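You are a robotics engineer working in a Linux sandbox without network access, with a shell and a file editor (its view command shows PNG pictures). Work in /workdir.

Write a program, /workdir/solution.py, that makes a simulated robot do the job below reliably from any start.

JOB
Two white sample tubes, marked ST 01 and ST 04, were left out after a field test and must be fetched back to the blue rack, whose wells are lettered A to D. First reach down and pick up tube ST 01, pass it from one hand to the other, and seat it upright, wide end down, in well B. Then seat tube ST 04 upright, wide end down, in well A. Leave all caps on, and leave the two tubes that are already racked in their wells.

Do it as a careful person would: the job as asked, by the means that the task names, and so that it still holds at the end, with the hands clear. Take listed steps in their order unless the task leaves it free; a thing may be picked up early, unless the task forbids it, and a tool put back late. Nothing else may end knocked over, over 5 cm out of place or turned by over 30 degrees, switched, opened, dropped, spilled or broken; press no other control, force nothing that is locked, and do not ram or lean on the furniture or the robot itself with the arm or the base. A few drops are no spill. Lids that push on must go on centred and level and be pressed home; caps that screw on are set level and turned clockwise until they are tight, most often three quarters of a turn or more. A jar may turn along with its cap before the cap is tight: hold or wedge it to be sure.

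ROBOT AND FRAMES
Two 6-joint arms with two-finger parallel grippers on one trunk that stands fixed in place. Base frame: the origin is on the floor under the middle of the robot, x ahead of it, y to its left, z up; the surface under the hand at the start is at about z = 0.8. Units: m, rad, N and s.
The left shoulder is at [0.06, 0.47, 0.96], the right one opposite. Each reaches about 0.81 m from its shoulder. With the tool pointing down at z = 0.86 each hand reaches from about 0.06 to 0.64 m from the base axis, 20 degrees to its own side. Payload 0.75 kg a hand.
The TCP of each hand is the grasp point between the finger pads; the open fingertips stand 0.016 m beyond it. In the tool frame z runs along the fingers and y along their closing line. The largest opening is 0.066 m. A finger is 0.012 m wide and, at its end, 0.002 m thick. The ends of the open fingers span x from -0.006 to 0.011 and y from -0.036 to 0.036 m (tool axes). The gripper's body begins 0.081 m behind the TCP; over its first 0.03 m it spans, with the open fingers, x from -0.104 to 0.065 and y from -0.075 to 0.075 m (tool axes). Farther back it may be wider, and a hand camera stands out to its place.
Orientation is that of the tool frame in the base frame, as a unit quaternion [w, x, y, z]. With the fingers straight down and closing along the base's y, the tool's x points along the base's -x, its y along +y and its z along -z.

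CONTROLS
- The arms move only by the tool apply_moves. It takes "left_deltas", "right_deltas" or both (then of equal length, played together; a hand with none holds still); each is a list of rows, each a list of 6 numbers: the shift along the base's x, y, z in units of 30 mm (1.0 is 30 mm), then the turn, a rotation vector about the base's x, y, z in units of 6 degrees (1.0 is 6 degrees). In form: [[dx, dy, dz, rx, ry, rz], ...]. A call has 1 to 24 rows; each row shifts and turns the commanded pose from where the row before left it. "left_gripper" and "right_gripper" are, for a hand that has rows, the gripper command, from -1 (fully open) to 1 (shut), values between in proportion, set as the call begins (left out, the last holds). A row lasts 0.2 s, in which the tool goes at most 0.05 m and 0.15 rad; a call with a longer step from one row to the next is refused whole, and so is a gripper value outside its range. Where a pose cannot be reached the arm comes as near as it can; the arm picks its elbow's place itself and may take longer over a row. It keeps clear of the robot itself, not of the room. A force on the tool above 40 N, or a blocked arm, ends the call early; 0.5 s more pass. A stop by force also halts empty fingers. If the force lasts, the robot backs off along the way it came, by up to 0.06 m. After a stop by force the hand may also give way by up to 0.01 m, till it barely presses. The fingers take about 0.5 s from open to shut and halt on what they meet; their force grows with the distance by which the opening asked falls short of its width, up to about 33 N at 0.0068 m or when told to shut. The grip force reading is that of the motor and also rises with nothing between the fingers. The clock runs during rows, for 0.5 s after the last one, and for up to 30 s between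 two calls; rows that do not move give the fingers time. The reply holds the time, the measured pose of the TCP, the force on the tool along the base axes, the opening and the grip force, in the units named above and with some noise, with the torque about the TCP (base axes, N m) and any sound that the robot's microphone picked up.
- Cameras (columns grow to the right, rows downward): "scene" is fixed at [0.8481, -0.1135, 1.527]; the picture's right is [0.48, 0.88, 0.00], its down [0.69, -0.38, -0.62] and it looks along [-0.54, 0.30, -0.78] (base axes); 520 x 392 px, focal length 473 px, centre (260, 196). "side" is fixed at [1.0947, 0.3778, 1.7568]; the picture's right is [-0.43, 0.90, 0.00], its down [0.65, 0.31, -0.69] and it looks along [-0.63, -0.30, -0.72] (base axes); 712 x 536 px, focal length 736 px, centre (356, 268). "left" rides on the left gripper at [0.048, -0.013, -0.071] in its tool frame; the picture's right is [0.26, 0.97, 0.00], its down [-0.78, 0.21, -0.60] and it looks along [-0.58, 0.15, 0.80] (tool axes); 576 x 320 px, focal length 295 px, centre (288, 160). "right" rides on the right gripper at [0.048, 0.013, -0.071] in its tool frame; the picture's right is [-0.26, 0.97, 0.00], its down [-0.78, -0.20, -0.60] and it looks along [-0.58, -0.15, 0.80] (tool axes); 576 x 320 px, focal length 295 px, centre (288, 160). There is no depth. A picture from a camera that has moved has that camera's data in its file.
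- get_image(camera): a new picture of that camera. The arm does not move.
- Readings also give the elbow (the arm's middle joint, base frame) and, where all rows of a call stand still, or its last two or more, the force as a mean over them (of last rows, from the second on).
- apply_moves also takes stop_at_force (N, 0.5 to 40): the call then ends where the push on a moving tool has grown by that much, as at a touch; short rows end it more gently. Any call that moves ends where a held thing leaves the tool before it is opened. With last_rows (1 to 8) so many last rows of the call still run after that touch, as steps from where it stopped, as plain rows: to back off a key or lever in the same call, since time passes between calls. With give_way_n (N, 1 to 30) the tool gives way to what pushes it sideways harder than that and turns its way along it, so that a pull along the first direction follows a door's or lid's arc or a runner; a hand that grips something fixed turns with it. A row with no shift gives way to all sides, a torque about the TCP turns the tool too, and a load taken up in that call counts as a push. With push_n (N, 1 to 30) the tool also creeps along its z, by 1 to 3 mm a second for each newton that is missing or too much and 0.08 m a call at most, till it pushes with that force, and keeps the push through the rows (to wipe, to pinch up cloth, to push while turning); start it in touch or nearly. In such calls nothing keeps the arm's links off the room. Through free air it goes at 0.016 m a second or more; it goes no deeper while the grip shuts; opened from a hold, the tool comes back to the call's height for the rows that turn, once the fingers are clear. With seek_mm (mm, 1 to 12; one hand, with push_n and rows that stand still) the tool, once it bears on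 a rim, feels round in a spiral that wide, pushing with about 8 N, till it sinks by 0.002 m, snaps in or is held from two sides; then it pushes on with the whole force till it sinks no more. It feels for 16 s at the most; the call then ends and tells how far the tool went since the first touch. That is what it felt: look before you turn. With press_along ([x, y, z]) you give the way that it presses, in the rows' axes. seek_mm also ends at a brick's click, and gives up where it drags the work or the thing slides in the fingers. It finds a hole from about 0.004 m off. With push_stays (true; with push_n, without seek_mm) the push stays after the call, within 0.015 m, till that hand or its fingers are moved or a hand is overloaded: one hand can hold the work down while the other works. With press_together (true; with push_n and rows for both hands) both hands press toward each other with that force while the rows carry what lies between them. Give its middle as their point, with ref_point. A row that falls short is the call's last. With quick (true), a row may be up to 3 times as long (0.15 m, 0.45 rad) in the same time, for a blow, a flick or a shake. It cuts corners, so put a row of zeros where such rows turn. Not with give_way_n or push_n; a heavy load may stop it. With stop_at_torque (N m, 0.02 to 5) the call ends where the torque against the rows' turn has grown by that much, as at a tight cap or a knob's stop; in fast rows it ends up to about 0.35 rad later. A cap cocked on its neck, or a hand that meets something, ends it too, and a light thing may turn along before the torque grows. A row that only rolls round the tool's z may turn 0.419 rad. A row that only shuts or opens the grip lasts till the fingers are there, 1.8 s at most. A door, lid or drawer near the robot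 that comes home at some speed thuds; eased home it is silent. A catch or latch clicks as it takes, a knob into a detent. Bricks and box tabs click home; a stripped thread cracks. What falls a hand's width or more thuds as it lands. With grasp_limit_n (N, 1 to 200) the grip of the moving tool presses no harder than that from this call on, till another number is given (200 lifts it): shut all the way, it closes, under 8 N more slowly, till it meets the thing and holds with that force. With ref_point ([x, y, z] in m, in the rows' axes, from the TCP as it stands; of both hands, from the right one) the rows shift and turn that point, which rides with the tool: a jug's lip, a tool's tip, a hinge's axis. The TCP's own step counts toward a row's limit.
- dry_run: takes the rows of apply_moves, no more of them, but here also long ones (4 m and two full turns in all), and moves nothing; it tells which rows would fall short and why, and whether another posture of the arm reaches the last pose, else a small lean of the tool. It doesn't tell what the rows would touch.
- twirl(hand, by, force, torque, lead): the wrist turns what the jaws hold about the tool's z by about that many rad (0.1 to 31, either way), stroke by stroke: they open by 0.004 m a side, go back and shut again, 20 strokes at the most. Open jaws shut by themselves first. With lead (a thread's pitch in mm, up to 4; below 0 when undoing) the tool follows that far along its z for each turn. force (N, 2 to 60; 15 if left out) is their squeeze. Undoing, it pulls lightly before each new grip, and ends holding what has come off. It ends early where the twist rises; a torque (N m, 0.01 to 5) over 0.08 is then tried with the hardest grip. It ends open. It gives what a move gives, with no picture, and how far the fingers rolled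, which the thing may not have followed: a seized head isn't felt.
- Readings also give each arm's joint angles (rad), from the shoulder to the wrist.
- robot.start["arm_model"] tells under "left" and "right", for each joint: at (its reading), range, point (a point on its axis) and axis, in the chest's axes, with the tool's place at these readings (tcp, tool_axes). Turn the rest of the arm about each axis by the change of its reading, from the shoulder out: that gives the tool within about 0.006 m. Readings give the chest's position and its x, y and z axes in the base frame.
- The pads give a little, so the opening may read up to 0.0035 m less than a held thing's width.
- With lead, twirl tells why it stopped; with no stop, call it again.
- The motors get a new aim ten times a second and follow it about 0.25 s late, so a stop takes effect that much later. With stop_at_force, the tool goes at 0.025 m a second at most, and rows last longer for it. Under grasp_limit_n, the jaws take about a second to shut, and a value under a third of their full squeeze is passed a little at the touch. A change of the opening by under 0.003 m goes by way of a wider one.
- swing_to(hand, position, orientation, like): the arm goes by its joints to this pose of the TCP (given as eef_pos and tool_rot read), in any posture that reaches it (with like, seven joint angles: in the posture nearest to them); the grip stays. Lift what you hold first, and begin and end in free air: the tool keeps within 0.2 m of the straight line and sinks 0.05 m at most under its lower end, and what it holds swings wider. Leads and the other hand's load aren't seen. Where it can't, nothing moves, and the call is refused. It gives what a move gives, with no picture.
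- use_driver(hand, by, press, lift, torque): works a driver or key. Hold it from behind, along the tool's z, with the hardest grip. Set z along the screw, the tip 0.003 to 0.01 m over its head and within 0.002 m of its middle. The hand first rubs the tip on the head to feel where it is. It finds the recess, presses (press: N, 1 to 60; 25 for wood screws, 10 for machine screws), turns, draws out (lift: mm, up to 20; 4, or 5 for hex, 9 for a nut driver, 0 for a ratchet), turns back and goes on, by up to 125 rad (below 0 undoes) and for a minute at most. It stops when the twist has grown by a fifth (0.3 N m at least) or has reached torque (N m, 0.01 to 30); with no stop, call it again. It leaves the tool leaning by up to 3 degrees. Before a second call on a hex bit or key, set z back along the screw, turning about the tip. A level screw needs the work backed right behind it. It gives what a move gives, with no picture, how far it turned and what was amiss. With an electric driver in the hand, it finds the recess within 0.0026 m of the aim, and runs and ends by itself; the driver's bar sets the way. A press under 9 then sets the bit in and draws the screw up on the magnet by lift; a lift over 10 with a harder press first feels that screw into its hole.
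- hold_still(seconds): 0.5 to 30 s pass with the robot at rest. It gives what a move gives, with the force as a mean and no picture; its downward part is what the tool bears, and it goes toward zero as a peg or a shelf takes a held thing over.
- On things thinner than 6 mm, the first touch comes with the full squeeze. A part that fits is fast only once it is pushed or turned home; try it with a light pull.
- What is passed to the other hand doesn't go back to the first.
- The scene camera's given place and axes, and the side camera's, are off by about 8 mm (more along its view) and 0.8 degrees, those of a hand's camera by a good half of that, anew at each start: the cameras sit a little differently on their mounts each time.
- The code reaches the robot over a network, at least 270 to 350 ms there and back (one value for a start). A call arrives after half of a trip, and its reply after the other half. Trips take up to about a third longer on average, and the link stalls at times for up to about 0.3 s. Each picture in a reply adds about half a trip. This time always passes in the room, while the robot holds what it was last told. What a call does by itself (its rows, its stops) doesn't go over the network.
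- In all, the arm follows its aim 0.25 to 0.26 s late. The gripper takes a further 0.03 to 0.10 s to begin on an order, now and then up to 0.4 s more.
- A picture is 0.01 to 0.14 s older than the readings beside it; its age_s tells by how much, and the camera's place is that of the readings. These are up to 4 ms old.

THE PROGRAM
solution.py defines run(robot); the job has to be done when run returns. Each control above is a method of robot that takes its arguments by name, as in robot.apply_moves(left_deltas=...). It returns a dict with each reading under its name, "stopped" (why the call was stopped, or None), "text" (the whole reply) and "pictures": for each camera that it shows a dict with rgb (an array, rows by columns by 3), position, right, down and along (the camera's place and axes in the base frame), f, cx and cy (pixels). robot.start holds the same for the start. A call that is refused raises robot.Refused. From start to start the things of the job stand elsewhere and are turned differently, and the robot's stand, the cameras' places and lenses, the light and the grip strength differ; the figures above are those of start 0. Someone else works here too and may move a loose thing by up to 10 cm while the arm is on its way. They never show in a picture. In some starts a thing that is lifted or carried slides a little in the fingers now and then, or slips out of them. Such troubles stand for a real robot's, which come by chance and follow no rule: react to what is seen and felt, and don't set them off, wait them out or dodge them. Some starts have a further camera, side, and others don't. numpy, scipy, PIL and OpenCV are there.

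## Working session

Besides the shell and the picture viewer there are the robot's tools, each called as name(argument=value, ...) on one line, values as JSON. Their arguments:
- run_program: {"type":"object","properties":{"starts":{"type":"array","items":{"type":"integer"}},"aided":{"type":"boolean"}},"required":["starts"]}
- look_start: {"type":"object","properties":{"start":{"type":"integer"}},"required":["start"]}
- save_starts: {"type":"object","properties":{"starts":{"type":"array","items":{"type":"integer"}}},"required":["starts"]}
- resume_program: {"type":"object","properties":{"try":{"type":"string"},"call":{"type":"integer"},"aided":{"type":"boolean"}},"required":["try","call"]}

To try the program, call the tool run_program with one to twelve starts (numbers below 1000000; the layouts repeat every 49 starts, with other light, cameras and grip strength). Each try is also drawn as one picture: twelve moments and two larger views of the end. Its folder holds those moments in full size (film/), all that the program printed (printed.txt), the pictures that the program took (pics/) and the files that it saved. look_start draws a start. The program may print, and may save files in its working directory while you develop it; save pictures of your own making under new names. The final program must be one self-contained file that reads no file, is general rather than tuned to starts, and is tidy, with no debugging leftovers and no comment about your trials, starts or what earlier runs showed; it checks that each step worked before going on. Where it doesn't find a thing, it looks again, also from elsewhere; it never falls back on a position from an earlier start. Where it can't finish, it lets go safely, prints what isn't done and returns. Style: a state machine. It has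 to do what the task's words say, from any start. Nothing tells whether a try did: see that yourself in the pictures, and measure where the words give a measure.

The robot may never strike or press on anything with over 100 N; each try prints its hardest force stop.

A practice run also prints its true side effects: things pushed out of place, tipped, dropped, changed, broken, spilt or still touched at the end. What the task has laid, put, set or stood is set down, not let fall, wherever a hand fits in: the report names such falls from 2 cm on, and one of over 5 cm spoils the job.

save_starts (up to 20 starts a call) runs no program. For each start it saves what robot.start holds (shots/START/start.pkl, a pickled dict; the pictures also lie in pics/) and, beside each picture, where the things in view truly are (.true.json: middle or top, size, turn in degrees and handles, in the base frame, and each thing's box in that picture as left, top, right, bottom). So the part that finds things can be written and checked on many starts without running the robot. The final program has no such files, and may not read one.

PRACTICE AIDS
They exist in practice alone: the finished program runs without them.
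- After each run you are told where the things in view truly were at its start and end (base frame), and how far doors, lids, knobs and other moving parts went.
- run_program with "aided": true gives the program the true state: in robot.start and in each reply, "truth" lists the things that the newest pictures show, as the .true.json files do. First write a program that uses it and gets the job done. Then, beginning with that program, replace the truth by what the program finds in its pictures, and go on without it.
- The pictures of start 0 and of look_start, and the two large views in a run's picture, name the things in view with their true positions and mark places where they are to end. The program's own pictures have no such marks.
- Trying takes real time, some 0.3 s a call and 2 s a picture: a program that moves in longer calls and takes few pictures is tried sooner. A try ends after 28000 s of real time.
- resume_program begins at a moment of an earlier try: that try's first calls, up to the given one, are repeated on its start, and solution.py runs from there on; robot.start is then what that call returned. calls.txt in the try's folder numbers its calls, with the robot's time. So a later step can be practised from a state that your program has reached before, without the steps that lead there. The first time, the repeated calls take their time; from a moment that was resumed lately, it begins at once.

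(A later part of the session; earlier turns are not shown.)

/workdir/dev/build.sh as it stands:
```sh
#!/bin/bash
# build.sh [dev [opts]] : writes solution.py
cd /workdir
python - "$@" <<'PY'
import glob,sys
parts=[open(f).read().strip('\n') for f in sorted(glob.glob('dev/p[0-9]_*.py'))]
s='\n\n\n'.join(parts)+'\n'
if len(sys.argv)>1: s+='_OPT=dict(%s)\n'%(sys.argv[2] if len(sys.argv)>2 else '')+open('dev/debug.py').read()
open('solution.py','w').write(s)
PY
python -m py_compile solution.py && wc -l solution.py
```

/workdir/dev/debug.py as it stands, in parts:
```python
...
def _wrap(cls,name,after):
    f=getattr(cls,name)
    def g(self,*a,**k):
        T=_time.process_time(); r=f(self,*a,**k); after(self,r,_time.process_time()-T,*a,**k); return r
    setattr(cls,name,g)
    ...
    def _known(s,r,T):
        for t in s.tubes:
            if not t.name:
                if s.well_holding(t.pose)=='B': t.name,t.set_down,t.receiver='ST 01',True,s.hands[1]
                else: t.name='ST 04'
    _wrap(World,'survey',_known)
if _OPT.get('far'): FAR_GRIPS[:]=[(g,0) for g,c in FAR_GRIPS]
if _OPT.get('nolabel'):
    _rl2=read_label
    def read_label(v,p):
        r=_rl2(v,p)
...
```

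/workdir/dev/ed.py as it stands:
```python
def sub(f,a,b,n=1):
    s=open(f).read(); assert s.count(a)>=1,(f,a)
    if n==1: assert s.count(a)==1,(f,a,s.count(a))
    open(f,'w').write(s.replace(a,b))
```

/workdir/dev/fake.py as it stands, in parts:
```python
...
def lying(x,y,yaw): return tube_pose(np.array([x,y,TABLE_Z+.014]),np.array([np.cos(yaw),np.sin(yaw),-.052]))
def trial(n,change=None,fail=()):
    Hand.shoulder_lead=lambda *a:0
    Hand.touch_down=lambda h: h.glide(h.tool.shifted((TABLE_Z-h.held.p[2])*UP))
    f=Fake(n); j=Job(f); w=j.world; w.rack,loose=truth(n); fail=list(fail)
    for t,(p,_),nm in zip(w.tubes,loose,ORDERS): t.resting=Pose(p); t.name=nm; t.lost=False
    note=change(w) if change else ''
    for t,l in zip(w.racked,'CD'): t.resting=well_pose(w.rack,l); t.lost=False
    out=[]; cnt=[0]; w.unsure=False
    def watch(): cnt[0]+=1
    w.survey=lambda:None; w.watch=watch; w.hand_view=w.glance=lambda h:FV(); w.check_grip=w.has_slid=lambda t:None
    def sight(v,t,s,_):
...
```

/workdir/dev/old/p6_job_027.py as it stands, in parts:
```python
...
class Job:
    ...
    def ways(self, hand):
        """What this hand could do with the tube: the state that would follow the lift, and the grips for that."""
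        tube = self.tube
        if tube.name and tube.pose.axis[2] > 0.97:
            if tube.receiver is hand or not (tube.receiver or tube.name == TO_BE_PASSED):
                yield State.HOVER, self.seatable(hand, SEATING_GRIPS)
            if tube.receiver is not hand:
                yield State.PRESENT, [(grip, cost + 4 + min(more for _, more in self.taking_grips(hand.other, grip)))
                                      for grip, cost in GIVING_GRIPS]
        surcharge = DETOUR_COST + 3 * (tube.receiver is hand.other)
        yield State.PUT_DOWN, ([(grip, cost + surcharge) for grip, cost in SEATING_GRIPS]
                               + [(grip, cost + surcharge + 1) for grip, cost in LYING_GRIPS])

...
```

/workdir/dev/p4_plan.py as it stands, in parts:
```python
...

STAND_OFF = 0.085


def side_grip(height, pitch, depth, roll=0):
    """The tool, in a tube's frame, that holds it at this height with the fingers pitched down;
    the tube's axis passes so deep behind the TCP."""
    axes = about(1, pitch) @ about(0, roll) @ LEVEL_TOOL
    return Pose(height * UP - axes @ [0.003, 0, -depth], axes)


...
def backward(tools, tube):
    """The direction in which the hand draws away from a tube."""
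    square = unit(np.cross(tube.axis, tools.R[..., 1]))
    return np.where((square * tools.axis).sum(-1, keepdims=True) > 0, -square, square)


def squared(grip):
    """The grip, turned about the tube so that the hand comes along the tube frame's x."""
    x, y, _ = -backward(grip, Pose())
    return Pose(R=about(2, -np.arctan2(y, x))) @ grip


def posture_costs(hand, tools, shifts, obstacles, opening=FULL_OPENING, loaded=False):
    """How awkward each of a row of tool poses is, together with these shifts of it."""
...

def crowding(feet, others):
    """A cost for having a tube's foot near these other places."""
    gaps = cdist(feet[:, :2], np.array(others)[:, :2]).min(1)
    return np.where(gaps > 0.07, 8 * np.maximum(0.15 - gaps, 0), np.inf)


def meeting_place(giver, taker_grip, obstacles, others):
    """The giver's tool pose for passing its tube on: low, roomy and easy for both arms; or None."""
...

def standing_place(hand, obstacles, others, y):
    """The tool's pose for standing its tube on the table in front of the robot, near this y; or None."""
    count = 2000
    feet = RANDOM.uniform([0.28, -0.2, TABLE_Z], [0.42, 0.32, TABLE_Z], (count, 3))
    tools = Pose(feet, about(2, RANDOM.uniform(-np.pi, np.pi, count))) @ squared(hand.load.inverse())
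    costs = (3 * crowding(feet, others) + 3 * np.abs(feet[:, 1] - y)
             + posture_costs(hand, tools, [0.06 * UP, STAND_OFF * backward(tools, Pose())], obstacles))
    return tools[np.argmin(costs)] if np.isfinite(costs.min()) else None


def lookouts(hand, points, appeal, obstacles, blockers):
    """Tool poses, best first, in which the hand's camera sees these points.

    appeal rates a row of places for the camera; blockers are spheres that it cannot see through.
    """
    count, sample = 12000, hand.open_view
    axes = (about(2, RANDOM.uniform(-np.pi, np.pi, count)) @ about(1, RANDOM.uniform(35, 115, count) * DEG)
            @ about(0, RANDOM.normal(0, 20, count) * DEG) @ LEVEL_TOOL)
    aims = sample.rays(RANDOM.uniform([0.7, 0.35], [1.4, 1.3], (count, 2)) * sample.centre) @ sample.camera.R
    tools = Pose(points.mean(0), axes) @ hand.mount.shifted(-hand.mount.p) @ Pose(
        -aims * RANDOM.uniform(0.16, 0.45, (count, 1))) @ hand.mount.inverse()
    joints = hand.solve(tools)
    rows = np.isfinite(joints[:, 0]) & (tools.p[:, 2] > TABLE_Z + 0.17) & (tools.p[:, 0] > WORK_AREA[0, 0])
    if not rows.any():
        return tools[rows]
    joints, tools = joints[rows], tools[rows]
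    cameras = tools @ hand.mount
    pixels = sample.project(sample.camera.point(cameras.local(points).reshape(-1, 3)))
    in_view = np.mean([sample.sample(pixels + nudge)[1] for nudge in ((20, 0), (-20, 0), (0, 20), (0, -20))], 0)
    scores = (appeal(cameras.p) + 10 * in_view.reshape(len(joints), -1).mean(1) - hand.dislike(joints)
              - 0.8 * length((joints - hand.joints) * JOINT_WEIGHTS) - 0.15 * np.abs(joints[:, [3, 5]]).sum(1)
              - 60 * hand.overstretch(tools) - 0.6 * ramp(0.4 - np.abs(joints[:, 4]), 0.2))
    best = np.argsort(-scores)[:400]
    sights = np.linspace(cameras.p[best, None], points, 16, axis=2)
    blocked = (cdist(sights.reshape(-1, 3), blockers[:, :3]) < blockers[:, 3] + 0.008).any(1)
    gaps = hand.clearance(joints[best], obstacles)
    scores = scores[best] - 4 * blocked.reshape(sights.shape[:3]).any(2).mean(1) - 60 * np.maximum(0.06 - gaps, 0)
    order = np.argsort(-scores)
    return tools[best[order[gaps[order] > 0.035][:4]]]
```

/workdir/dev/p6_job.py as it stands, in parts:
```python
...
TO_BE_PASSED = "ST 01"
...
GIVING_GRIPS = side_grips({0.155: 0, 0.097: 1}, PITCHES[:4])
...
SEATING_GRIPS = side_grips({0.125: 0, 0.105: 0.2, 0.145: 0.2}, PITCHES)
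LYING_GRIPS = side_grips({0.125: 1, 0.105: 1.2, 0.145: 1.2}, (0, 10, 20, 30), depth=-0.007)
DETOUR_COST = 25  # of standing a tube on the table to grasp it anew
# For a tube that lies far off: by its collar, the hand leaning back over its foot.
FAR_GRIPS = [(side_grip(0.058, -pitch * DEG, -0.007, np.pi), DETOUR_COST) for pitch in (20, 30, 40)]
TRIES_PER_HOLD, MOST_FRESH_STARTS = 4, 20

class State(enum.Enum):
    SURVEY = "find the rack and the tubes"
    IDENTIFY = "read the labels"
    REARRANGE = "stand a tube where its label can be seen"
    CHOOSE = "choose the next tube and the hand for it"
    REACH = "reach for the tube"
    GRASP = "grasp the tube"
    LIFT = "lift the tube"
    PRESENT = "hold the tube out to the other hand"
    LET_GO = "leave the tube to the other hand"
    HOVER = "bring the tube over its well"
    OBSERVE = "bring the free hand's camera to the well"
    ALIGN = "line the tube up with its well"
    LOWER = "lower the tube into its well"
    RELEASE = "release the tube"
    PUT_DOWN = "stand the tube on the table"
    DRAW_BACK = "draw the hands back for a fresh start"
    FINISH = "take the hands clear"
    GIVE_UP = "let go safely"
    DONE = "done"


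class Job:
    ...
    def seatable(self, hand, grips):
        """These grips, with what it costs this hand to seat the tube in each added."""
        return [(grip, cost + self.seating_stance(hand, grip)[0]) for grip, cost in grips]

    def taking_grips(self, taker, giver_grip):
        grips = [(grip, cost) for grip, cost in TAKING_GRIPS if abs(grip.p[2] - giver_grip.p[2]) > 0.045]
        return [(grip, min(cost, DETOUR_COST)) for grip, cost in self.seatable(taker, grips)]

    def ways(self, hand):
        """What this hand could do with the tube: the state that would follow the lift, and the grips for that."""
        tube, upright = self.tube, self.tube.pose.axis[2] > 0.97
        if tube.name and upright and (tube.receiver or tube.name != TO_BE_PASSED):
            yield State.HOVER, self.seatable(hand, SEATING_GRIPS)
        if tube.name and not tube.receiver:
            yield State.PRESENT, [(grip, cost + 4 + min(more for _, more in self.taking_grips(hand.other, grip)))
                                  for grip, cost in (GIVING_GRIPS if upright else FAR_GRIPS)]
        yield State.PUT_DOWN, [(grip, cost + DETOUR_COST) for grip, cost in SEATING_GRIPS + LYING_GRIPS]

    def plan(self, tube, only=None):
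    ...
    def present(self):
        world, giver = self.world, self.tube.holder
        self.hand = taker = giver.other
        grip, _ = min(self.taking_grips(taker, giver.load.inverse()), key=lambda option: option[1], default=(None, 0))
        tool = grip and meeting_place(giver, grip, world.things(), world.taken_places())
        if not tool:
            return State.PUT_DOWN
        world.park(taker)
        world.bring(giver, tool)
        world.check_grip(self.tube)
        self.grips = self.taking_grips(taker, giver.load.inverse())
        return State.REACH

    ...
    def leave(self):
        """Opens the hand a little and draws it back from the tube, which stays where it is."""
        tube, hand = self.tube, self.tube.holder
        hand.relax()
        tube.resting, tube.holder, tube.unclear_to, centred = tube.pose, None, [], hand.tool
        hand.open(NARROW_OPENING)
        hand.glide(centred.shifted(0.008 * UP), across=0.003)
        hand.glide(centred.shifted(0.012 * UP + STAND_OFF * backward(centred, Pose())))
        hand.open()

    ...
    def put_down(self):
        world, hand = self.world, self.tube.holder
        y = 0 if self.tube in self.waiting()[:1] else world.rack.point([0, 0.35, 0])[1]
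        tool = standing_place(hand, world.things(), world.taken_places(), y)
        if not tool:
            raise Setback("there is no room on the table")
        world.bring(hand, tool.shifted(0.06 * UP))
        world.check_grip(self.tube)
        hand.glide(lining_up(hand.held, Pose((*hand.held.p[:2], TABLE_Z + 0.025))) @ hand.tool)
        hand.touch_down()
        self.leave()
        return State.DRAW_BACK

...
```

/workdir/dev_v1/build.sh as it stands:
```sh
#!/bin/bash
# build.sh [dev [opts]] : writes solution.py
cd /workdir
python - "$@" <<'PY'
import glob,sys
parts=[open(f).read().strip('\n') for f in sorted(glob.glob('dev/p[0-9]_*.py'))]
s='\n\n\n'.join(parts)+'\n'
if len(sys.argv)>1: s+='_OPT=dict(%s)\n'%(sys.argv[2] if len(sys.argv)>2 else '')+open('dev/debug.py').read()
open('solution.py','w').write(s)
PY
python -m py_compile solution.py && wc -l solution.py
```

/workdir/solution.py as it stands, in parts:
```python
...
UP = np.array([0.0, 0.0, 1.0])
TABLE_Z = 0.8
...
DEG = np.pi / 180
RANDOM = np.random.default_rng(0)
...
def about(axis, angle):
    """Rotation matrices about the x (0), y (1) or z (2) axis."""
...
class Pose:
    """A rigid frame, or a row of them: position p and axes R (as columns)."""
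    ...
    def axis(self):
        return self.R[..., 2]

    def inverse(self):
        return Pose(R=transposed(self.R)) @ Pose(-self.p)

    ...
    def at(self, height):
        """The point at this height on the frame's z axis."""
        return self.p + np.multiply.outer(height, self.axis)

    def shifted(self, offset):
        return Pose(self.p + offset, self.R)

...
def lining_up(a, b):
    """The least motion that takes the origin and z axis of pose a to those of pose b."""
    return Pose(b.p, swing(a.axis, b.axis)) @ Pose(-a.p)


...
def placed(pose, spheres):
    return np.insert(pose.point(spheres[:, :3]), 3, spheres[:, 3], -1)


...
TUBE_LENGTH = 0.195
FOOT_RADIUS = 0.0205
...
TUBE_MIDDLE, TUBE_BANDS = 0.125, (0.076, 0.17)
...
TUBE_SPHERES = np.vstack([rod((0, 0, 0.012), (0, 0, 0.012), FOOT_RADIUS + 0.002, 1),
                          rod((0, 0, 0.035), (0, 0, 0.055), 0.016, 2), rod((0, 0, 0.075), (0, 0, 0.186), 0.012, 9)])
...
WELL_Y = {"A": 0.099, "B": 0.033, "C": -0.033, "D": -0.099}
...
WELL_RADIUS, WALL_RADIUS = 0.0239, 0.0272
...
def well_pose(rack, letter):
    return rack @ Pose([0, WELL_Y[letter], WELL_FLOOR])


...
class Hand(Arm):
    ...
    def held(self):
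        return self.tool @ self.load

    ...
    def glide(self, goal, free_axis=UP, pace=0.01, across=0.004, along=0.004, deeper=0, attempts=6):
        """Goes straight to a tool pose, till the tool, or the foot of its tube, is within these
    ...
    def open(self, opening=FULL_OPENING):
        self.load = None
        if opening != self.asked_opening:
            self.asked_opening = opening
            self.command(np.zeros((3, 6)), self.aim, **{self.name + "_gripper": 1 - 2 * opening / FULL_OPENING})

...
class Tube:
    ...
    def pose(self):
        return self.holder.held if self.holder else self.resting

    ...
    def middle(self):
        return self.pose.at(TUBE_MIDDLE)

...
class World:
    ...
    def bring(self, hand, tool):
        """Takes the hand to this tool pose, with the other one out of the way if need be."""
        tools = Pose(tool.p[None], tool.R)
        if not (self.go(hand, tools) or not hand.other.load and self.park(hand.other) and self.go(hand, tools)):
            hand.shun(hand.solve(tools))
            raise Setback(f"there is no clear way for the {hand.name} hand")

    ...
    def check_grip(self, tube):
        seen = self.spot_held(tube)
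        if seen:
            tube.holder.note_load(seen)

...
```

View /workdir/start0/pics/000_side.png

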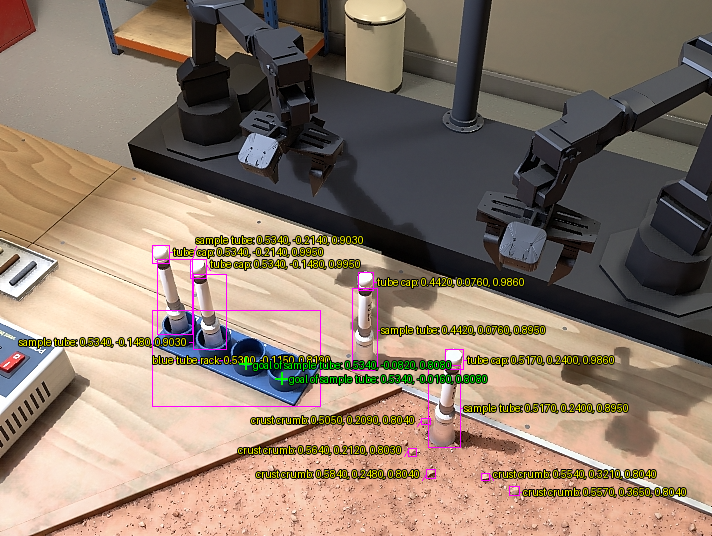

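```bash
cd /workdir/dev; cp p4_plan.py old/p4_plan_047.py; python - <<'EOF'
from ed import sub
s=open('p4_plan.py').read()
a=s.index('def standing_place'); b=s.index('def lookouts')
s=s[:a]+'''def resting_place(hand, obstacles, others, y):
    """The tool's pose for leaving its tube on the table in front of the robot, near this y: standing, or
    else lying where the hand can take it up by its middle. None if there is no room."""
    count = 2000
    spots = Pose(RANDOM.uniform([0.28, -0.2, TABLE_Z], [0.42, 0.32, TABLE_Z], (count, 3)),
                 about(2, RANDOM.uniform(-np.pi, np.pi, count)))
    for tubes in (spots, spots @ LYING):
        tools = tubes @ squared(hand.load.inverse())
        costs = (sum(crowding(part, others) for part in tubes.at(np.linspace(0, TUBE_LENGTH, 3)))
                 + 3 * np.abs(spots.p[:, 1] - y)
                 + posture_costs(hand, tools, [0.06 * UP, STAND_OFF * backward(tools, tubes)], obstacles))
        if tubes is not spots:
            costs += 3 * posture_costs(hand, tubes @ side_grip(TUBE_MIDDLE, 0, SHALLOW), [STAND_OFF * UP], obstacles)
        if np.isfinite(costs.min()):
            return tools[np.argmin(costs)]
    return None


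'''+s[b:]
open('p4_plan.py','w').write(s)
sub('p4_plan.py','''STAND_OFF = 0.085
''','''STAND_OFF = 0.085
LYING = Pose((-TUBE_LENGTH / 2, 0, FOOT_RADIUS), about(1, 93 * DEG))  # a tube that lies across a spot of the table
SHALLOW = -0.007  # the depth of a grip that keeps the fingertips off the table under a lying tube
''')
sub('p4_plan.py','''def crowding(feet, others):
    """A cost for having a tube's foot near these other places."""
    gaps = cdist(feet[:, :2],''','''def crowding(places, others):
    """For a row of places: a cost for having a tube so near to these others."""
    gaps = cdist(places[:, :2],''')
sub('p6_job.py','''(0, 10, 20, 30), depth=-0.007)
DETOUR_COST = 25  # of standing a tube on the table to grasp it anew
# For a tube that lies far off: by its collar, the hand leaning back over its foot.
FAR_GRIPS = [(side_grip(0.058, -pitch * DEG, -0.007, np.pi), DETOUR_COST) for pitch in (20, 30, 40)]
''','''(0, 10, 20, 30), SHALLOW)
# For a tube that lies far off: by its collar, the hand leaning back over its foot.
FAR_GRIPS = [(side_grip(0.058, -pitch * DEG, SHALLOW, np.pi), 7) for pitch in (20, 30, 40)]
DETOUR_COST = 25  # of putting a tube on the table to grasp it anew
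''')
sub('p6_job.py','PUT_DOWN = "stand the tube on the table"','PUT_DOWN = "put the tube on the table"')
sub('p6_job.py','''        return [(grip, min(cost, DETOUR_COST)) for grip, cost in self.seatable(taker, grips)]
''','''        return self.seatable(taker, grips)
''')
sub('p6_job.py','''        tube, upright = self.tube, self.tube.pose.axis[2] > 0.97
        if tube.name and upright and (tube.receiver or tube.name != TO_BE_PASSED):
            yield State.HOVER, self.seatable(hand, SEATING_GRIPS)
        if tube.name and not tube.receiver:
            yield State.PRESENT, [(grip, cost + 4 + min(more for _, more in self.taking_grips(hand.other, grip)))
                                  for grip, cost in (GIVING_GRIPS if upright else FAR_GRIPS)]
        yield State.PUT_DOWN, [(grip, cost + DETOUR_COST) for grip, cost in SEATING_GRIPS + LYING_GRIPS]
''','''        tube = self.tube
        if tube.name and tube.pose.axis[2] > 0.97:
            if tube.receiver or tube.name != TO_BE_PASSED:
                yield State.HOVER, self.seatable(hand, SEATING_GRIPS)
            if not tube.receiver:
                yield State.PRESENT, [(grip, cost + 4 + min(more for _, more in self.taking_grips(hand.other, grip)))
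                                      for grip, cost in GIVING_GRIPS]
        yield State.PUT_DOWN, [(grip, cost + DETOUR_COST) for grip, cost in SEATING_GRIPS + LYING_GRIPS + FAR_GRIPS]
''')
sub('p6_job.py','''        grip, _ = min(self.taking_grips(taker, giver.load.inverse()), key=lambda option: option[1], default=(None, 0))
        tool = grip and meeting_place(''','''        options = self.taking_grips(taker, giver.load.inverse())
        grip, cost = min(options, key=lambda option: option[1], default=(None, np.inf))
        tool = np.isfinite(cost) and meeting_place(''')
sub('p6_job.py','''STAND_OFF * backward(centred, Pose())))''','''STAND_OFF * backward(centred, tube.pose)))''')
sub('p6_job.py','''        tool = standing_place(''','''        tool = resting_place(''')
sub('p6_job.py','''        world.bring(hand, tool.shifted(0.06 * UP))
        world.check_grip(self.tube)
        hand.glide(lining_up(hand.held, Pose((*hand.held.p[:2], TABLE_Z + 0.025))) @ hand.tool)
''','''        place = tool @ hand.load
        world.bring(hand, tool.shifted(0.06 * UP))
        world.check_grip(self.tube)
        hand.glide(lining_up(hand.held, place.shifted(0.025 * UP)) @ hand.tool)
''')
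EOF
./build.sh; awk 'length>120' ../solution.py
cat > t56.py <<'EOF'
from fake import *
from multiprocessing import Pool
import io
def one(k):
    g=np.random.default_rng(k)
    def ch(w):
        t=w.tubes[0]
        while True:
            a=g.uniform(0,7); s=g.uniform(); after=k%2
            m=np.array([.36,0])*(1-s)+s*(well_pose(w.rack,'B').p if after else P0[0])[:2]+g.normal(0,.08,2) if P0.append(t.pose.p) is None else 0
            p=lying(*(m+.03*np.array([np.cos(a),np.sin(a)])),a); x,y,z,rad=placed(w.rack.inverse()@p,TUBE_SPHERES).T
            if (np.min([np.hypot(x,y-wy) for wy in WELL_Y.values()],0)>WALL_RADIUS+rad-.002).all() and cdist(placed(p,TUBE_SPHERES)[:,:2],[w.tubes[1].pose.p[:2]]).min()>.035 and placed(p,TUBE_SPHERES)[:,0].min()>.225: break
        t.resting=p; t.receiver=w.hands[1] if after else None
        return '%s %s %s'%('after' if after else 'before',np.round(p.at(.095)[:2],2),np.round(p.axis[:2],1))
    P0=[]; buf=io.StringIO()
    with contextlib.redirect_stdout(buf): trial(k%49,ch)
    return buf.getvalue()
if __name__=='__main__':
    for s in Pool(4).imap(one,eval(sys.argv[1])): print(s,end='',flush=True)
EOF
python - <<'EOF'
from ed import sub
sub('fake.py',"h.tool.shifted((TABLE_Z-h.held.p[2])*UP)","h.tool.shifted((TABLE_Z+FOOT_RADIUS*(h.held.axis[2]<.5)-h.held.p[2])*UP)")
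EOF
nproc; time python t56.py 'range(80)' > t56.out; grep -c "Not done" t56.out; grep "Not done" t56.out | cut -c1-60; grep -o " fs[0-9]* " t56.out | sort | uniq -c
```

```text
2093 solution.py
2
6
13 after [ 0.67 -0.08] [0.9 0.5] arms 117 draw_back el64 56s
19 after [ 0.63 -0.02] [-1.   0.3] arms 118 draw_back el59 8
39 after [0.53 0.09] [-0.6 -0.8] arms 9000  el180 72s rows 0
8 after [0.57 0.07] [ 0.1 -1. ] arms 9000  el180 81s rows 0 
10 after [ 0.66 -0.11] [-0.6 -0.8] arms 112 draw_back el54 9
28 after [ 0.7  -0.15] [ 0.7 -0.7] arms 308 draw_back el57 5
     53  fs1 
     18  fs2 
      6  fs23 
      2  fs3 
      1  fs5 
real	9m35.794s
user	18m16.772s
sys	0m16.140s
```

```bash
cd /workdir/dev; python - <<'EOF'
from ed import sub
sub('debug.py',"""                else: t.name='ST 04'
""","""                elif _OPT['known']>1 and t.pose.axis[2]<.5: t.name,t.receiver='ST 01',s.hands[1]
                else: t.name='ST 04'
""")
sub('debug.py',"""if _OPT.get('far'): FAR_GRIPS[:]=[(g,0) for g,c in FAR_GRIPS]
""","""if _OPT.get('far'):
    _FG=list(FAR_GRIPS); FAR_GRIPS[:]=[(g,-9) for g,c in FAR_GRIPS]
    _wrap(Hand,'touch_down',lambda s,r,T: FAR_GRIPS.__setitem__(slice(None),_FG))
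""")
EOF
grep "fs[35] " t56.out | cut -c1-420; ./build.sh dev "resume='047_start32',known=2,noside=1"; sed -n 150,165p ../runs/047_start32/calls.txt | cut -c1-120
```

```text
28 before [0.62 0.17] [ 0.9 -0.3] arms 55 reach el52 37s rows 1194 w37 dq 0.11 fs3 near 45 21 l h126 p36 q3 -2 q4 -8 c103 z0.93 | l h51 p-40 q3 -19 q4 18 c10 z0.82 | l h109 p10 q3 -13 q4 72 c6 z0.82 | r h157 p22 q3 -5 q4 -26 c128 z0.96 | l h91 p22 q3 -5 q4 -19 c22 z0.95 | S q3 13 q4 -3 c26 st0.54 obs az-140 el44 d0.33 | l h127 p22 q3 43 q4 104 c98 z0.93 | S q3 79 q4 44 c35 st0.55 obs az-153 el45 d0.28 
20 after [ 0.66 -0.12] [-0.6 -0.8] arms 73 align el27 48s rows 894 w35 dq 0.11 fs5 near 41 10 r h131 p30 q3 29 q4 54 c5 z0.82 | r h148 p8 q3 -2 q4 -47 c48 z0.95 | S q3 79 q4 -60 c22 st0.49 obs az102 el40 d0.40 | l h127 p22 q3 -6 q4 -24 c98 z0.93 | S q3 78 q4 47 c38 st0.55 obs az-149 el47 d0.29 ['Could not reach for the tube: there is no clear way for the right hand', 'Could not put the tube on the table: there is no 
25 before [0.53 0.12] [ 1. -0.] arms 63 observe el52 41s rows 1190 w48 dq 0.11 fs3 near 1 20 l h127 p22 q3 5 q4 -30 c77 z0.93 | l h53 p-20 q3 -16 q4 52 c9 z0.82 | l h128 p0 q3 3 q4 70 c5 z0.82 | l h157 p15 q3 7 q4 -13 c110 z0.96 | r h91 p22 q3 71 q4 78 c23 z0.97 | S q3 -81 q4 53 c23 st0.54 obs az118 el36 d0.35 | l h128 p8 q3 -80 q4 -77 c73 z0.93 | S q3 -74 q4 -41 c32 st0.55 obs az-142 el45 d0.30 
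2278 solution.py
150 237.0 s swing_to
151 237.3 s get_image
152 238.9 s swing_to
153 239.3 s get_image
154 241.3 s swing_to
155 243.1 s apply_moves
156 245.1 s apply_moves
157 246.7 s apply_moves
158 248.6 s apply_moves
159 248.9 s get_image
160 252.3 s swing_to
161 253.6 s swing_to
162 254.9 s swing_to
163 256.3 s swing_to
164 256.6 s get_image
165 266.3 s apply_moves
```

resume_program(try="047_start32", call=163, aided=true)

```text
start 32: the program ran to its end; ended at 1682 s after 890 calls; force stops 0; side effects: tube was dropped, not set down; tube went back to the first hand; picture: runs/048_start32/film.png
truly, at the start (base frame, m): sample tube middle [0.592, 0.305, 0.895], turned 66.0 degrees; rack well B top [0.534, -0.082, 0.808], turned -90.0 degrees; sample tube middle [0.425, 0.087, 0.895], turned 75.0 degrees; rack well A top [0.534, -0.016, 0.808], turned -90.0 degrees; tube cap middle [0.425, 0.087, 0.986], turned 75.0 degrees; tube cap middle [0.534, -0.148, 0.995], turned -80.0 degrees; sample tube middle [0.534, -0.148, 0.903], turned -80.0 degrees; tube cap middle [0.534, -0.214, 0.995], turned -105.0 degrees; blue tube rack middle [0.53, -0.115, 0.819], turned -90.0 degrees; sample tube middle [0.534, -0.214, 0.903], turned -105.0 degrees; gravel stone middle [0.487, 0.776, 0.805], turned 44.0 degrees; pebble middle [0.496, 0.813, 0.804], turned -47.0 degrees; gravel stone middle [0.497, 0.789, 0.803], turned -33.0 degrees; gravel stone middle [0.493, 0.839, 0.805], turned -20.0 degrees; gravel stone middle [0.486, 0.866, 0.804], turned 48.0 degrees; pebble middle [0.517, 0.793, 0.804], turned -64.0 degrees
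truly, at the end (base frame, m): sample tube middle [0.361, -0.007, 0.895], turned 140.0 degrees; rack well B top [0.534, -0.082, 0.808], turned -90.0 degrees; sample tube middle [0.535, -0.016, 0.903], turned 53.0 degrees; rack well A top [0.534, -0.016, 0.808], turned -90.0 degrees; tube cap middle [0.361, -0.007, 0.986], turned 140.0 degrees; tube cap middle [0.535, -0.016, 0.995], turned 53.0 degrees; tube cap middle [0.534, -0.214, 0.995], turned -105.0 degrees; tube cap middle [0.534, -0.148, 0.995], turned -80.0 degrees; sample tube middle [0.534, -0.148, 0.903], turned -80.0 degrees; sample tube middle [0.534, -0.214, 0.903], turned -105.0 degrees; crust crumb middle [0.519, 0.237, 0.804], turned -37.0 degrees; blue tube rack middle [0.53, -0.115, 0.819], turned -90.0 degrees; grey rock core middle [0.545, -0.551, 0.809], turned -90.0 degrees; crust crumb middle [0.584, 0.248, 0.804], turned 28.0 degrees; brown rock core middle [0.545, -0.591, 0.809], turned -90.0 degrees; white core tray middle [0.545, -0.59, 0.806], turned -90.0 degrees
truly, parts that move: tester power switch turns from 0 (shut) to 18 (open) degrees: -0 at the start, -0 to -0 on the way, -0 at the end
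Not done: ST 01 is not seated in well B.
Not done: ST 01 has not been passed from hand to hand.
```

```bash
cd /workdir/dev; cat ../runs/048_start32/printed.txt | head; grep -n "stock\|== \|TEST\|SETBACK\|label" ../runs/048_start32/log.txt | cut -c1-270 | head -70
```

```text
Not done: ST 01 is not seated in well B.
Not done: ST 01 has not been passed from hand to hand.
1:   0.0 #0 == SURVEY None None
6:   0.0 #1   stock [ 0.532 -0.116  0.8  ] [(None, [0.422, 0.086, 0.8], [0.0, 0.0, 1.0]), (None, [0.411, -0.034, 0.8], [0.0, 0.0, 1.0])] [([0.413, -0.033, 0.895], 0), ([0.424, 0.087, 0.895], 0)]
7:   0.0 #1 == CHOOSE None None
8:   0.0 #1 == REACH left ST 04
15: 269.5 #6   label [0.42 0.09 0.8 ] (None, 0)
22: 282.1 #13 == GRASP left ST 04
24: 282.1 #15   label [0.43 0.08 0.8 ] (None, 0)
28: 287.1 #18   label [0.42 0.09 0.8 ] (None, 0)
32: 290.0 #20   label [0.42 0.09 0.8 ] (None, 0)
36: 293.0 #21 == LIFT left ST 04
42: 295.4 #23 == HOVER left ST 04
57: 311.1 #33 == OBSERVE left ST 04
64: 316.3 #38 == ALIGN left ST 04
69: 316.3 #40   label [ 0.53 -0.01  0.88] None
78: 320.3 #43   label [ 0.53 -0.02  0.86] None
87: 330.4 #51   label [ 0.53 -0.02  0.85] None
90: 330.4 #51 == LOWER left ST 04
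99: 340.0 #58   label [ 0.53 -0.01  0.82] None
108: 343.4 #61   label [ 0.53 -0.02  0.81] None
111: 343.4 #61 == RELEASE left ST 04
118: 355.6 #69   label [ 0.53 -0.02  0.81] (None, 0)
120: 355.6 #69 == CHOOSE left ST 04
121: 355.6 #69 == REACH right ST 04
129: 368.0 #77   label [ 0.41 -0.03  0.8 ] (None, 0)
136: 378.1 #84 == GRASP right ST 04
138: 378.1 #86   label [ 0.41 -0.03  0.8 ] (None, 0)
142: 383.1 #89   label [ 0.41 -0.03  0.8 ] (None, 0)
146: 386.0 #91   label [ 0.41 -0.04  0.8 ] (None, 0)
150: 389.0 #92 == LIFT right ST 04
156: 391.4 #94 == PUT_DOWN right ST 04
170: 415.6 #108 == DRAW_BACK right ST 04
173: 419.7 #109 == SURVEY right ST 04
176: 419.7 #110   stock [ 0.532 -0.116  0.8  ] [('ST 04', [0.532, -0.017, 0.808], [0.0, 0.0, 1.0]), ('ST 04', [0.387, 0.009, 0.803], [-0.02, -0.02, 1.0])] [([0.383, 0.009, 0.895], 0)]
177: 419.7 #110 == CHOOSE right ST 04
178: 419.7 #110 == REACH right ST 04
186: 430.3 #117   label [0.38 0.01 0.8 ] (None, 0)
194: 444.0 #125 == GRASP right ST 04
196: 444.0 #127   label [0.39 0.01 0.8 ] (None, 0)
200: 449.1 #130   label [0.38 0.01 0.81] (None, 0)
204: 456.3 #135   label [0.39 0.01 0.8 ] (None, 0)
208: 459.5 #136 == LIFT right ST 04
214: 463.5 #139 == PUT_DOWN right ST 04
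227: 486.2 #152 == DRAW_BACK right ST 04
230: 490.1 #153 == SURVEY right ST 04
233: 490.1 #154   stock [ 0.532 -0.116  0.8  ] [('ST 04', [0.532, -0.017, 0.808], [0.0, 0.0, 1.0]), ('ST 04', [0.348, 0.013, 0.805], [-0.01, -0.01, 1.0])] [([0.344, 0.016, 0.895], 0)]
234: 490.1 #154 == CHOOSE right ST 04
235: 490.1 #154 == REACH left ST 04
243: 502.8 #160   label [0.34 0.02 0.8 ] (None, 0)
250: 514.3 #167 == GRASP left ST 04
252: 514.3 #169   label [0.35 0.02 0.8 ] (None, 0)
256: 519.4 #172   label [0.35 0.01 0.8 ] (None, 0)
260: 522.4 #174   label [0.35 0.01 0.81] (None, 0)
264: 525.4 #175 == LIFT left ST 04
270: 529.3 #178 == PUT_DOWN left ST 04
283: 551.8 #191 == DRAW_BACK left ST 04
286: 555.6 #192 == SURVEY left ST 04
289: 555.6 #193   stock [ 0.532 -0.116  0.8  ] [('ST 04', [0.532, -0.017, 0.808], [0.0, 0.0, 1.0]), ('ST 04', [0.36, -0.014, 0.806], [-0.01, 0.01, 1.0])] [([0.352, -0.008, 0.895], 0)]
290: 555.6 #193 == CHOOSE left ST 04
291: 555.6 #193 == REACH left ST 04
298: 565.4 #199   label [ 0.35 -0.01  0.8 ] (None, 0)
305: 576.3 #206 == GRASP left ST 04
307: 576.3 #208   label [ 0.37 -0.01  0.8 ] (None, 0)
311: 581.4 #211   label [ 0.36 -0.01  0.81] (None, 0)
315: 584.4 #213   label [ 0.36 -0.02  0.81] (None, 0)
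319: 588.7 #215 == LIFT left ST 04
325: 591.2 #217 == PUT_DOWN left ST 04
338: 617.0 #232 == DRAW_BACK left ST 04
341: 620.9 #233 == SURVEY left ST 04
344: 620.9 #234   stock [ 0.532 -0.116  0.8  ] [('ST 04', [0.532, -0.017, 0.808], [0.0, 0.0, 1.0]), ('ST 04', [0.343, 0.013, 0.807], [-0.01, 0.02, 1.0])] [([0.336, 0.019, 0.895], 0)]
345: 620.9 #234 == CHOOSE left ST 04
```

```bash
cd /workdir/dev; awk '/== (LIFT|LET_GO)/{printf "%s:%s ", substr($4,1,3), substr($5,1,1)}' ../runs/048_start32/log.txt; echo; ./build.sh dev "drop=['hover1'],out=30,far=1"
```

```text
LIF:l LIF:r LIF:r LIF:l LIF:l LIF:l LIF:l LIF:l LIF:l LIF:l LIF:r LIF:l LIF:l LIF:l LIF:l LIF:r LIF:r LIF:l LIF:l LIF:l LIF:l 
2278 solution.py
```

run_program(starts=[32,7,19], aided=true)

```text
start 32: the program ran to its end; ended at 582 s after 365 calls; force stops 0; side effects: none; picture: runs/049_start32/film.png
truly, at the start (base frame, m): sample tube middle [0.592, 0.305, 0.895], turned 66.0 degrees; rack well B top [0.534, -0.082, 0.808], turned -90.0 degrees; sample tube middle [0.425, 0.087, 0.895], turned 75.0 degrees; rack well A top [0.534, -0.016, 0.808], turned -90.0 degrees; tube cap middle [0.425, 0.087, 0.986], turned 75.0 degrees; tube cap middle [0.534, -0.148, 0.995], turned -80.0 degrees; sample tube middle [0.534, -0.148, 0.903], turned -80.0 degrees; tube cap middle [0.534, -0.214, 0.995], turned -105.0 degrees; blue tube rack middle [0.53, -0.115, 0.819], turned -90.0 degrees; sample tube middle [0.534, -0.214, 0.903], turned -105.0 degrees; gravel stone middle [0.487, 0.776, 0.805], turned 44.0 degrees; pebble middle [0.496, 0.813, 0.804], turned -47.0 degrees; gravel stone middle [0.497, 0.789, 0.803], turned -33.0 degrees; gravel stone middle [0.493, 0.839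, 0.805], turned -20.0 degrees; gravel stone middle [0.486, 0.866, 0.804], turned 48.0 degrees; pebble middle [0.517, 0.793, 0.804], turned -64.0 degrees
truly, at the end (base frame, m): sample tube middle [0.534, -0.082, 0.903], turned -73.0 degrees; rack well B top [0.534, -0.082, 0.808], turned -90.0 degrees; sample tube middle [0.536, -0.015, 0.903], turned 36.0 degrees; rack well A top [0.534, -0.016, 0.808], turned -90.0 degrees; tube cap middle [0.534, -0.214, 0.995], turned -105.0 degrees; tube cap middle [0.534, -0.148, 0.995], turned -80.0 degrees; sample tube middle [0.534, -0.214, 0.903], turned -105.0 degrees; tube cap middle [0.534, -0.082, 0.995], turned -73.0 degrees; crust crumb middle [0.557, 0.365, 0.804], turned -38.0 degrees; sample tube middle [0.534, -0.148, 0.903], turned -80.0 degrees; crust crumb middle [0.519, 0.237, 0.804], turned -37.0 degrees; grey rock core middle [0.545, -0.551, 0.809], turned -90.0 degrees; brown rock core middle [0.545, -0.591, 0.809], turned -90.0 degrees; crust crumb middle [0.584, 0.248, 0.804], turned 28.0 degrees; white core tray middle [0.545, -0.59, 0.806], turned -90.0 degrees; tube cap middle [0.536, -0.015, 0.995], turned 36.0 degrees
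Could not bring the tube over its well: the tube has left the right hand
Both tubes are seated in their wells.

start 7: the program ran to its end; ended at 389 s after 258 calls; force stops 0; side effects: none; picture: runs/049_start7/film.png
truly, at the start (base frame, m): sample tube middle [0.616, 0.197, 0.895], turned -58.0 degrees; rack well B top [0.534, -0.082, 0.808], turned -90.0 degrees; sample tube middle [0.449, 0.069, 0.895], turned 141.0 degrees; rack well A top [0.534, -0.016, 0.808], turned -90.0 degrees; tube cap middle [0.449, 0.069, 0.986], turned 141.0 degrees; tube cap middle [0.534, -0.148, 0.995], turned -80.0 degrees; tube cap middle [0.534, -0.214, 0.995], turned -105.0 degrees; sample tube middle [0.534, -0.148, 0.903], turned -80.0 degrees; sample tube middle [0.534, -0.214, 0.903], turned -105.0 degrees; blue tube rack middle [0.53, -0.115, 0.819], turned -90.0 degrees; tube cap middle [0.616, 0.197, 0.986], turned -58.0 degrees; crust crumb middle [0.505, 0.209, 0.804], turned -71.0 degrees; crust crumb middle [0.519, 0.237, 0.804], turned -37.0 degrees; crust crumb middle [0.614, 0.138, 0.803], turned -87.0 degrees; crust crumb middle [0.677, 0.041, 0.803], turned 41.0 degrees; crust crumb middle [0.564, 0.212, 0.803], turned 82.0 degrees
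truly, at the end (base frame, m): sample tube middle [0.534, -0.081, 0.903], turned -100.0 degrees; rack well B top [0.534, -0.082, 0.808], turned -90.0 degrees; sample tube middle [0.532, -0.017, 0.903], turned 100.0 degrees; rack well A top [0.534, -0.016, 0.808], turned -90.0 degrees; tube cap middle [0.534, -0.214, 0.995], turned -105.0 degrees; tube cap middle [0.534, -0.148, 0.995], turned -80.0 degrees; sample tube middle [0.534, -0.214, 0.903], turned -105.0 degrees; tube cap middle [0.534, -0.081, 0.995], turned -100.0 degrees; crust crumb middle [0.557, 0.365, 0.804], turned -38.0 degrees; crust crumb middle [0.554, 0.321, 0.804], turned 0.0 degrees; sample tube middle [0.534, -0.148, 0.903], turned -80.0 degrees; crust crumb middle [0.519, 0.237, 0.804], turned -37.0 degrees; crust crumb middle [0.505, 0.209, 0.804], turned -71.0 degrees; grey rock core middle [0.545, -0.551, 0.809], turned -90.0 degrees; crust crumb middle [0.584, 0.248, 0.804], turned 28.0 degrees; brown rock core middle [0.545, -0.591, 0.809], turned -90.0 degrees
Could not bring the tube over its well: the tube has left the right hand
Both tubes are seated in their wells.

start 19: the program ran to its end; ended at 583 s after 372 calls; force stops 0; side effects: none; picture: runs/049_start19/film.png
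truly, at the start (base frame, m): sample tube middle [0.51, 0.222, 0.895], turned 123.0 degrees; rack well B top [0.534, -0.132, 0.808], turned -90.0 degrees; sample tube middle [0.349, 0.107, 0.895], turned 89.0 degrees; rack well A top [0.534, -0.066, 0.808], turned -90.0 degrees; tube cap middle [0.349, 0.107, 0.986], turned 89.0 degrees; tube cap middle [0.534, -0.198, 0.995], turned -80.0 degrees; tube cap middle [0.51, 0.222, 0.986], turned 123.0 degrees; tube cap middle [0.534, -0.264, 0.995], turned -105.0 degrees; sample tube middle [0.534, -0.198, 0.903], turned -80.0 degrees; sample tube middle [0.534, -0.264, 0.903], turned -105.0 degrees; blue tube rack middle [0.53, -0.165, 0.819], turned -90.0 degrees; crust crumb middle [0.505, 0.159, 0.804], turned -71.0 degrees; crust crumb middle [0.519, 0.187, 0.804], turned -37.0 degrees; crust crumb middle [0.564, 0.162, 0.803], turned 82.0 degrees; crust crumb middle [0.614, 0.088, 0.803], turned -87.0 degrees; crust crumb middle [0.554, 0.271, 0.804], turned 0.0 degrees
truly, at the end (base frame, m): sample tube middle [0.533, -0.132, 0.903], turned -3.0 degrees; rack well B top [0.534, -0.132, 0.808], turned -90.0 degrees; sample tube middle [0.535, -0.067, 0.903], turned 91.0 degrees; rack well A top [0.534, -0.066, 0.808], turned -90.0 degrees; tube cap middle [0.534, -0.264, 0.995], turned -105.0 degrees; tube cap middle [0.534, -0.198, 0.995], turned -80.0 degrees; sample tube middle [0.534, -0.264, 0.903], turned -105.0 degrees; tube cap middle [0.533, -0.132, 0.995], turned -3.0 degrees; sample tube middle [0.534, -0.198, 0.903], turned -80.0 degrees; crust crumb middle [0.557, 0.315, 0.804], turned -38.0 degrees; tube cap middle [0.535, -0.067, 0.995], turned 91.0 degrees; crust crumb middle [0.554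, 0.271, 0.804], turned 0.0 degrees; crust crumb middle [0.519, 0.187, 0.804], turned -37.0 degrees; crust crumb middle [0.588, 0.507, 0.804], turned -90.0 degrees; grey rock core middle [0.545, -0.601, 0.809], turned -90.0 degrees; crust crumb middle [0.505, 0.159, 0.804], turned -71.0 degrees
truly, parts that move: tester power switch turns from 0 (shut) to 18 (open) degrees: -0 at the start, -0 to -0 on the way, -0 at the end
Could not bring the tube over its well: the tube has left the right hand
Both tubes are seated in their wells.
```

```bash
cd /workdir/dev; for s in 32 7 19; do echo "-- $s"; grep "stock\|== PUT\|== LIFT\|== LET\|TEST\|SETBACK\| grip " ../runs/049_start$s/log.txt | cut -c1-250; done
```

```text
-- 32
   0.0 #2   stock [ 0.535 -0.116  0.8  ] [(None, [0.592, 0.305, 0.8], [0.0, 0.0, 1.0]), (None, [0.426, 0.085, 0.8], [0.0, 0.0, 1.0])] [([0.592, 0.305, 0.895], 0), ([0.425, 0.087, 0.895], 0)]
  54.7 #37 == LIFT left ST 01
  58.4 #41   grip left h 155.7 off [4.6, 1.0] pitch 21.0 roll -0.1 0.014
  75.9 #53   grip left h 155.7 off [4.6, 1.0] pitch 21.0 roll -0.1 0.0141
  98.8 #69 == LET_GO right ST 01
 105.6 #74   grip right h 92.1 off [1.8, -2.2] pitch 22.4 roll -0.5 0.0174
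 105.6 #74 TEST DROP
 117.4 #77 !! SETBACK the tube has left the right hand
 161.6 #101   stock [ 0.535 -0.116  0.8  ] [('ST 01', [0.286, 0.066, 0.819], [0.01, 1.0, -0.04]), ('ST 04', [0.426, 0.085, 0.8], [0.0, 0.0, 1.0])] [([0.286, 0.161, 0.816], 93), ([0.425, 0.087, 0.895], 0)]
 211.6 #121 == LIFT right ST 01
 215.5 #125   grip right h 53.6 off [-1.0, -0.9] pitch -42.1 roll -0.9 0.0276
 215.5 #125 == PUT_DOWN right ST 01
 226.9 #133   grip right h 53.6 off [-1.0, -0.9] pitch -42.1 roll -0.9 0.0276
 253.8 #148   stock [ 0.535 -0.116  0.8  ] [('ST 01', [0.369, -0.138, 0.818], [-0.46, 0.89, -0.05]), ('ST 04', [0.426, 0.085, 0.8], [0.0, 0.0, 1.0])] [([0.325, -0.052, 0.816], 93), ([0.425, 0.087, 0.895], 0)]
 287.6 #165 == LIFT right ST 01
 291.5 #169   grip right h 106.0 off [-6.9, -1.1] pitch 10.0 roll 0.1 0.0175
 291.5 #169 == PUT_DOWN right ST 01
 309.9 #179   grip right h 106.0 off [-6.9, -1.1] pitch 10.0 roll 0.1 0.0175
 339.2 #195   stock [ 0.535 -0.116  0.8  ] [('ST 01', [0.315, -0.012, 0.8], [0.01, -0.02, 1.0]), ('ST 04', [0.426, 0.085, 0.8], [0.0, 0.0, 1.0])] [([0.319, -0.017, 0.895], 0), ([0.425, 0.087, 0.895], 0)]
 376.9 #218 == LIFT right ST 01
 379.4 #221   grip right h 127.8 off [2.8, -3.2] pitch 21.0 roll 0.2 0.015
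 391.5 #231   grip right h 127.8 off [2.8, -3.2] pitch 21.0 roll 0.2 0.0149
 502.3 #308 == LIFT left ST 04
 504.7 #311   grip left h 125.2 off [3.1, 0.5] pitch 21.4 roll 0.2 0.0144
 512.1 #317   grip left h 125.2 off [3.1, 0.5] pitch 21.4 roll 0.2 0.0144
-- 7
   0.0 #2   stock [ 0.525 -0.113  0.8  ] [(None, [0.608, 0.204, 0.8], [0.0, 0.0, 1.0]), (None, [0.44, 0.077, 0.8], [0.0, 0.0, 1.0])] [([0.616, 0.197, 0.895], 0), ([0.449, 0.069, 0.895], 0)]
  46.3 #29 == LIFT left ST 01
  48.8 #32   grip left h 156.3 off [3.3, 0.2] pitch 14.3 roll 0.5 0.0134
  65.6 #47   grip left h 156.3 off [3.3, 0.2] pitch 14.3 roll 0.5 0.0134
  94.6 #66 == LET_GO right ST 01
 101.1 #71   grip right h 98.7 off [2.8, -0.1] pitch 22.8 roll -0.2 0.0165
 101.1 #71 TEST DROP
 113.6 #74 !! SETBACK the tube has left the right hand
 123.8 #81   stock [ 0.525 -0.113  0.8  ] [('ST 01', [0.337, -0.073, 0.8], [0.0, 0.0, 1.0]), ('ST 04', [0.44, 0.077, 0.8], [0.0, 0.0, 1.0])] [([0.345, -0.075, 0.895], 0), ([0.449, 0.069, 0.895], 0)]
 183.5 #117 == LIFT right ST 01
 186.0 #120   grip right h 127.8 off [4.3, 0.8] pitch 29.0 roll 0.1 0.0147
 195.6 #127   grip right h 127.8 off [4.3, 0.8] pitch 29.0 roll 0.1 0.0147
 302.7 #200 == LIFT left ST 04
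 306.8 #204   grip left h 126.2 off [3.6, 0.4] pitch 21.7 roll 0.2 0.0144
 314.2 #208   grip left h 126.2 off [3.6, 0.4] pitch 21.7 roll 0.2 0.0144
-- 19
   0.0 #2   stock [ 0.533 -0.16   0.8  ] [(None, [0.508, 0.228, 0.8], [0.0, 0.0, 1.0]), (None, [0.348, 0.112, 0.8], [0.0, 0.0, 1.0])] [([0.51, 0.222, 0.895], 0), ([0.349, 0.107, 0.895], 0)]
  69.0 #42 == LIFT left ST 01
  71.3 #45   grip left h 155.8 off [3.9, 1.2] pitch 21.8 roll -0.0 0.0134
  86.4 #60   grip left h 155.8 off [3.9, 1.2] pitch 21.8 roll -0.0 0.0134
 114.2 #79 == LET_GO right ST 01
 121.4 #84   grip right h 93.3 off [3.8, -1.6] pitch 20.9 roll 0.6 0.0167
 121.4 #84 TEST DROP
 133.4 #87 !! SETBACK the tube has left the right hand
 162.8 #105   stock [ 0.533 -0.16   0.8  ] [('ST 01', [0.284, -0.098, 0.821], [0.38, 0.92, -0.06]), ('ST 04', [0.348, 0.112, 0.8], [0.0, 0.0, 1.0])] [([0.323, -0.018, 0.816], 93), ([0.348, 0.11, 0.895], 0)]
 215.8 #125 == LIFT right ST 01
 219.8 #129   grip right h 53.2 off [-4.5, 1.3] pitch -30.2 roll 0.2 0.0276
 219.8 #129 == PUT_DOWN right ST 01
 228.8 #135   grip right h 53.2 off [-4.5, 1.3] pitch -30.2 roll 0.2 0.0276
 255.5 #150   stock [ 0.533 -0.16   0.8  ] [('ST 01', [0.383, -0.142, 0.822], [-0.65, 0.76, -0.04]), ('ST 04', [0.348, 0.112, 0.8], [0.0, 0.0, 1.0])] [([0.322, -0.077, 0.816], 93), ([0.348, 0.11, 0.895], 0)]
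 293.4 #170 == LIFT right ST 01
 295.9 #173   grip right h 129.1 off [-6.8, 0.1] pitch 10.0 roll -0.0 0.016
 295.9 #173 == PUT_DOWN right ST 01
 310.3 #183   grip right h 129.1 off [-6.8, 0.1] pitch 10.0 roll -0.0 0.016
 334.4 #196   stock [ 0.533 -0.16   0.8  ] [('ST 01', [0.382, -0.042, 0.806], [-0.0, -0.02, 1.0]), ('ST 04', [0.348, 0.112, 0.8], [0.0, 0.0, 1.0])] [([0.378, -0.047, 0.895], 0), ([0.348, 0.11, 0.895], 0)]
 373.0 #220 == LIFT right ST 01
 375.5 #223   grip right h 125.8 off [4.7, 0.2] pitch 21.0 roll -0.1 0.0142
 388.9 #233   grip right h 125.8 off [4.7, 0.2] pitch 21.0 roll -0.1 0.0142
 494.7 #306 == LIFT left ST 04
 497.1 #309   grip left h 125.5 off [3.4, 1.3] pitch 8.2 roll -0.1 0.0133
 506.6 #316   grip left h 125.5 off [3.4, 1.3] pitch 8.2 roll -0.1 0.0133
```

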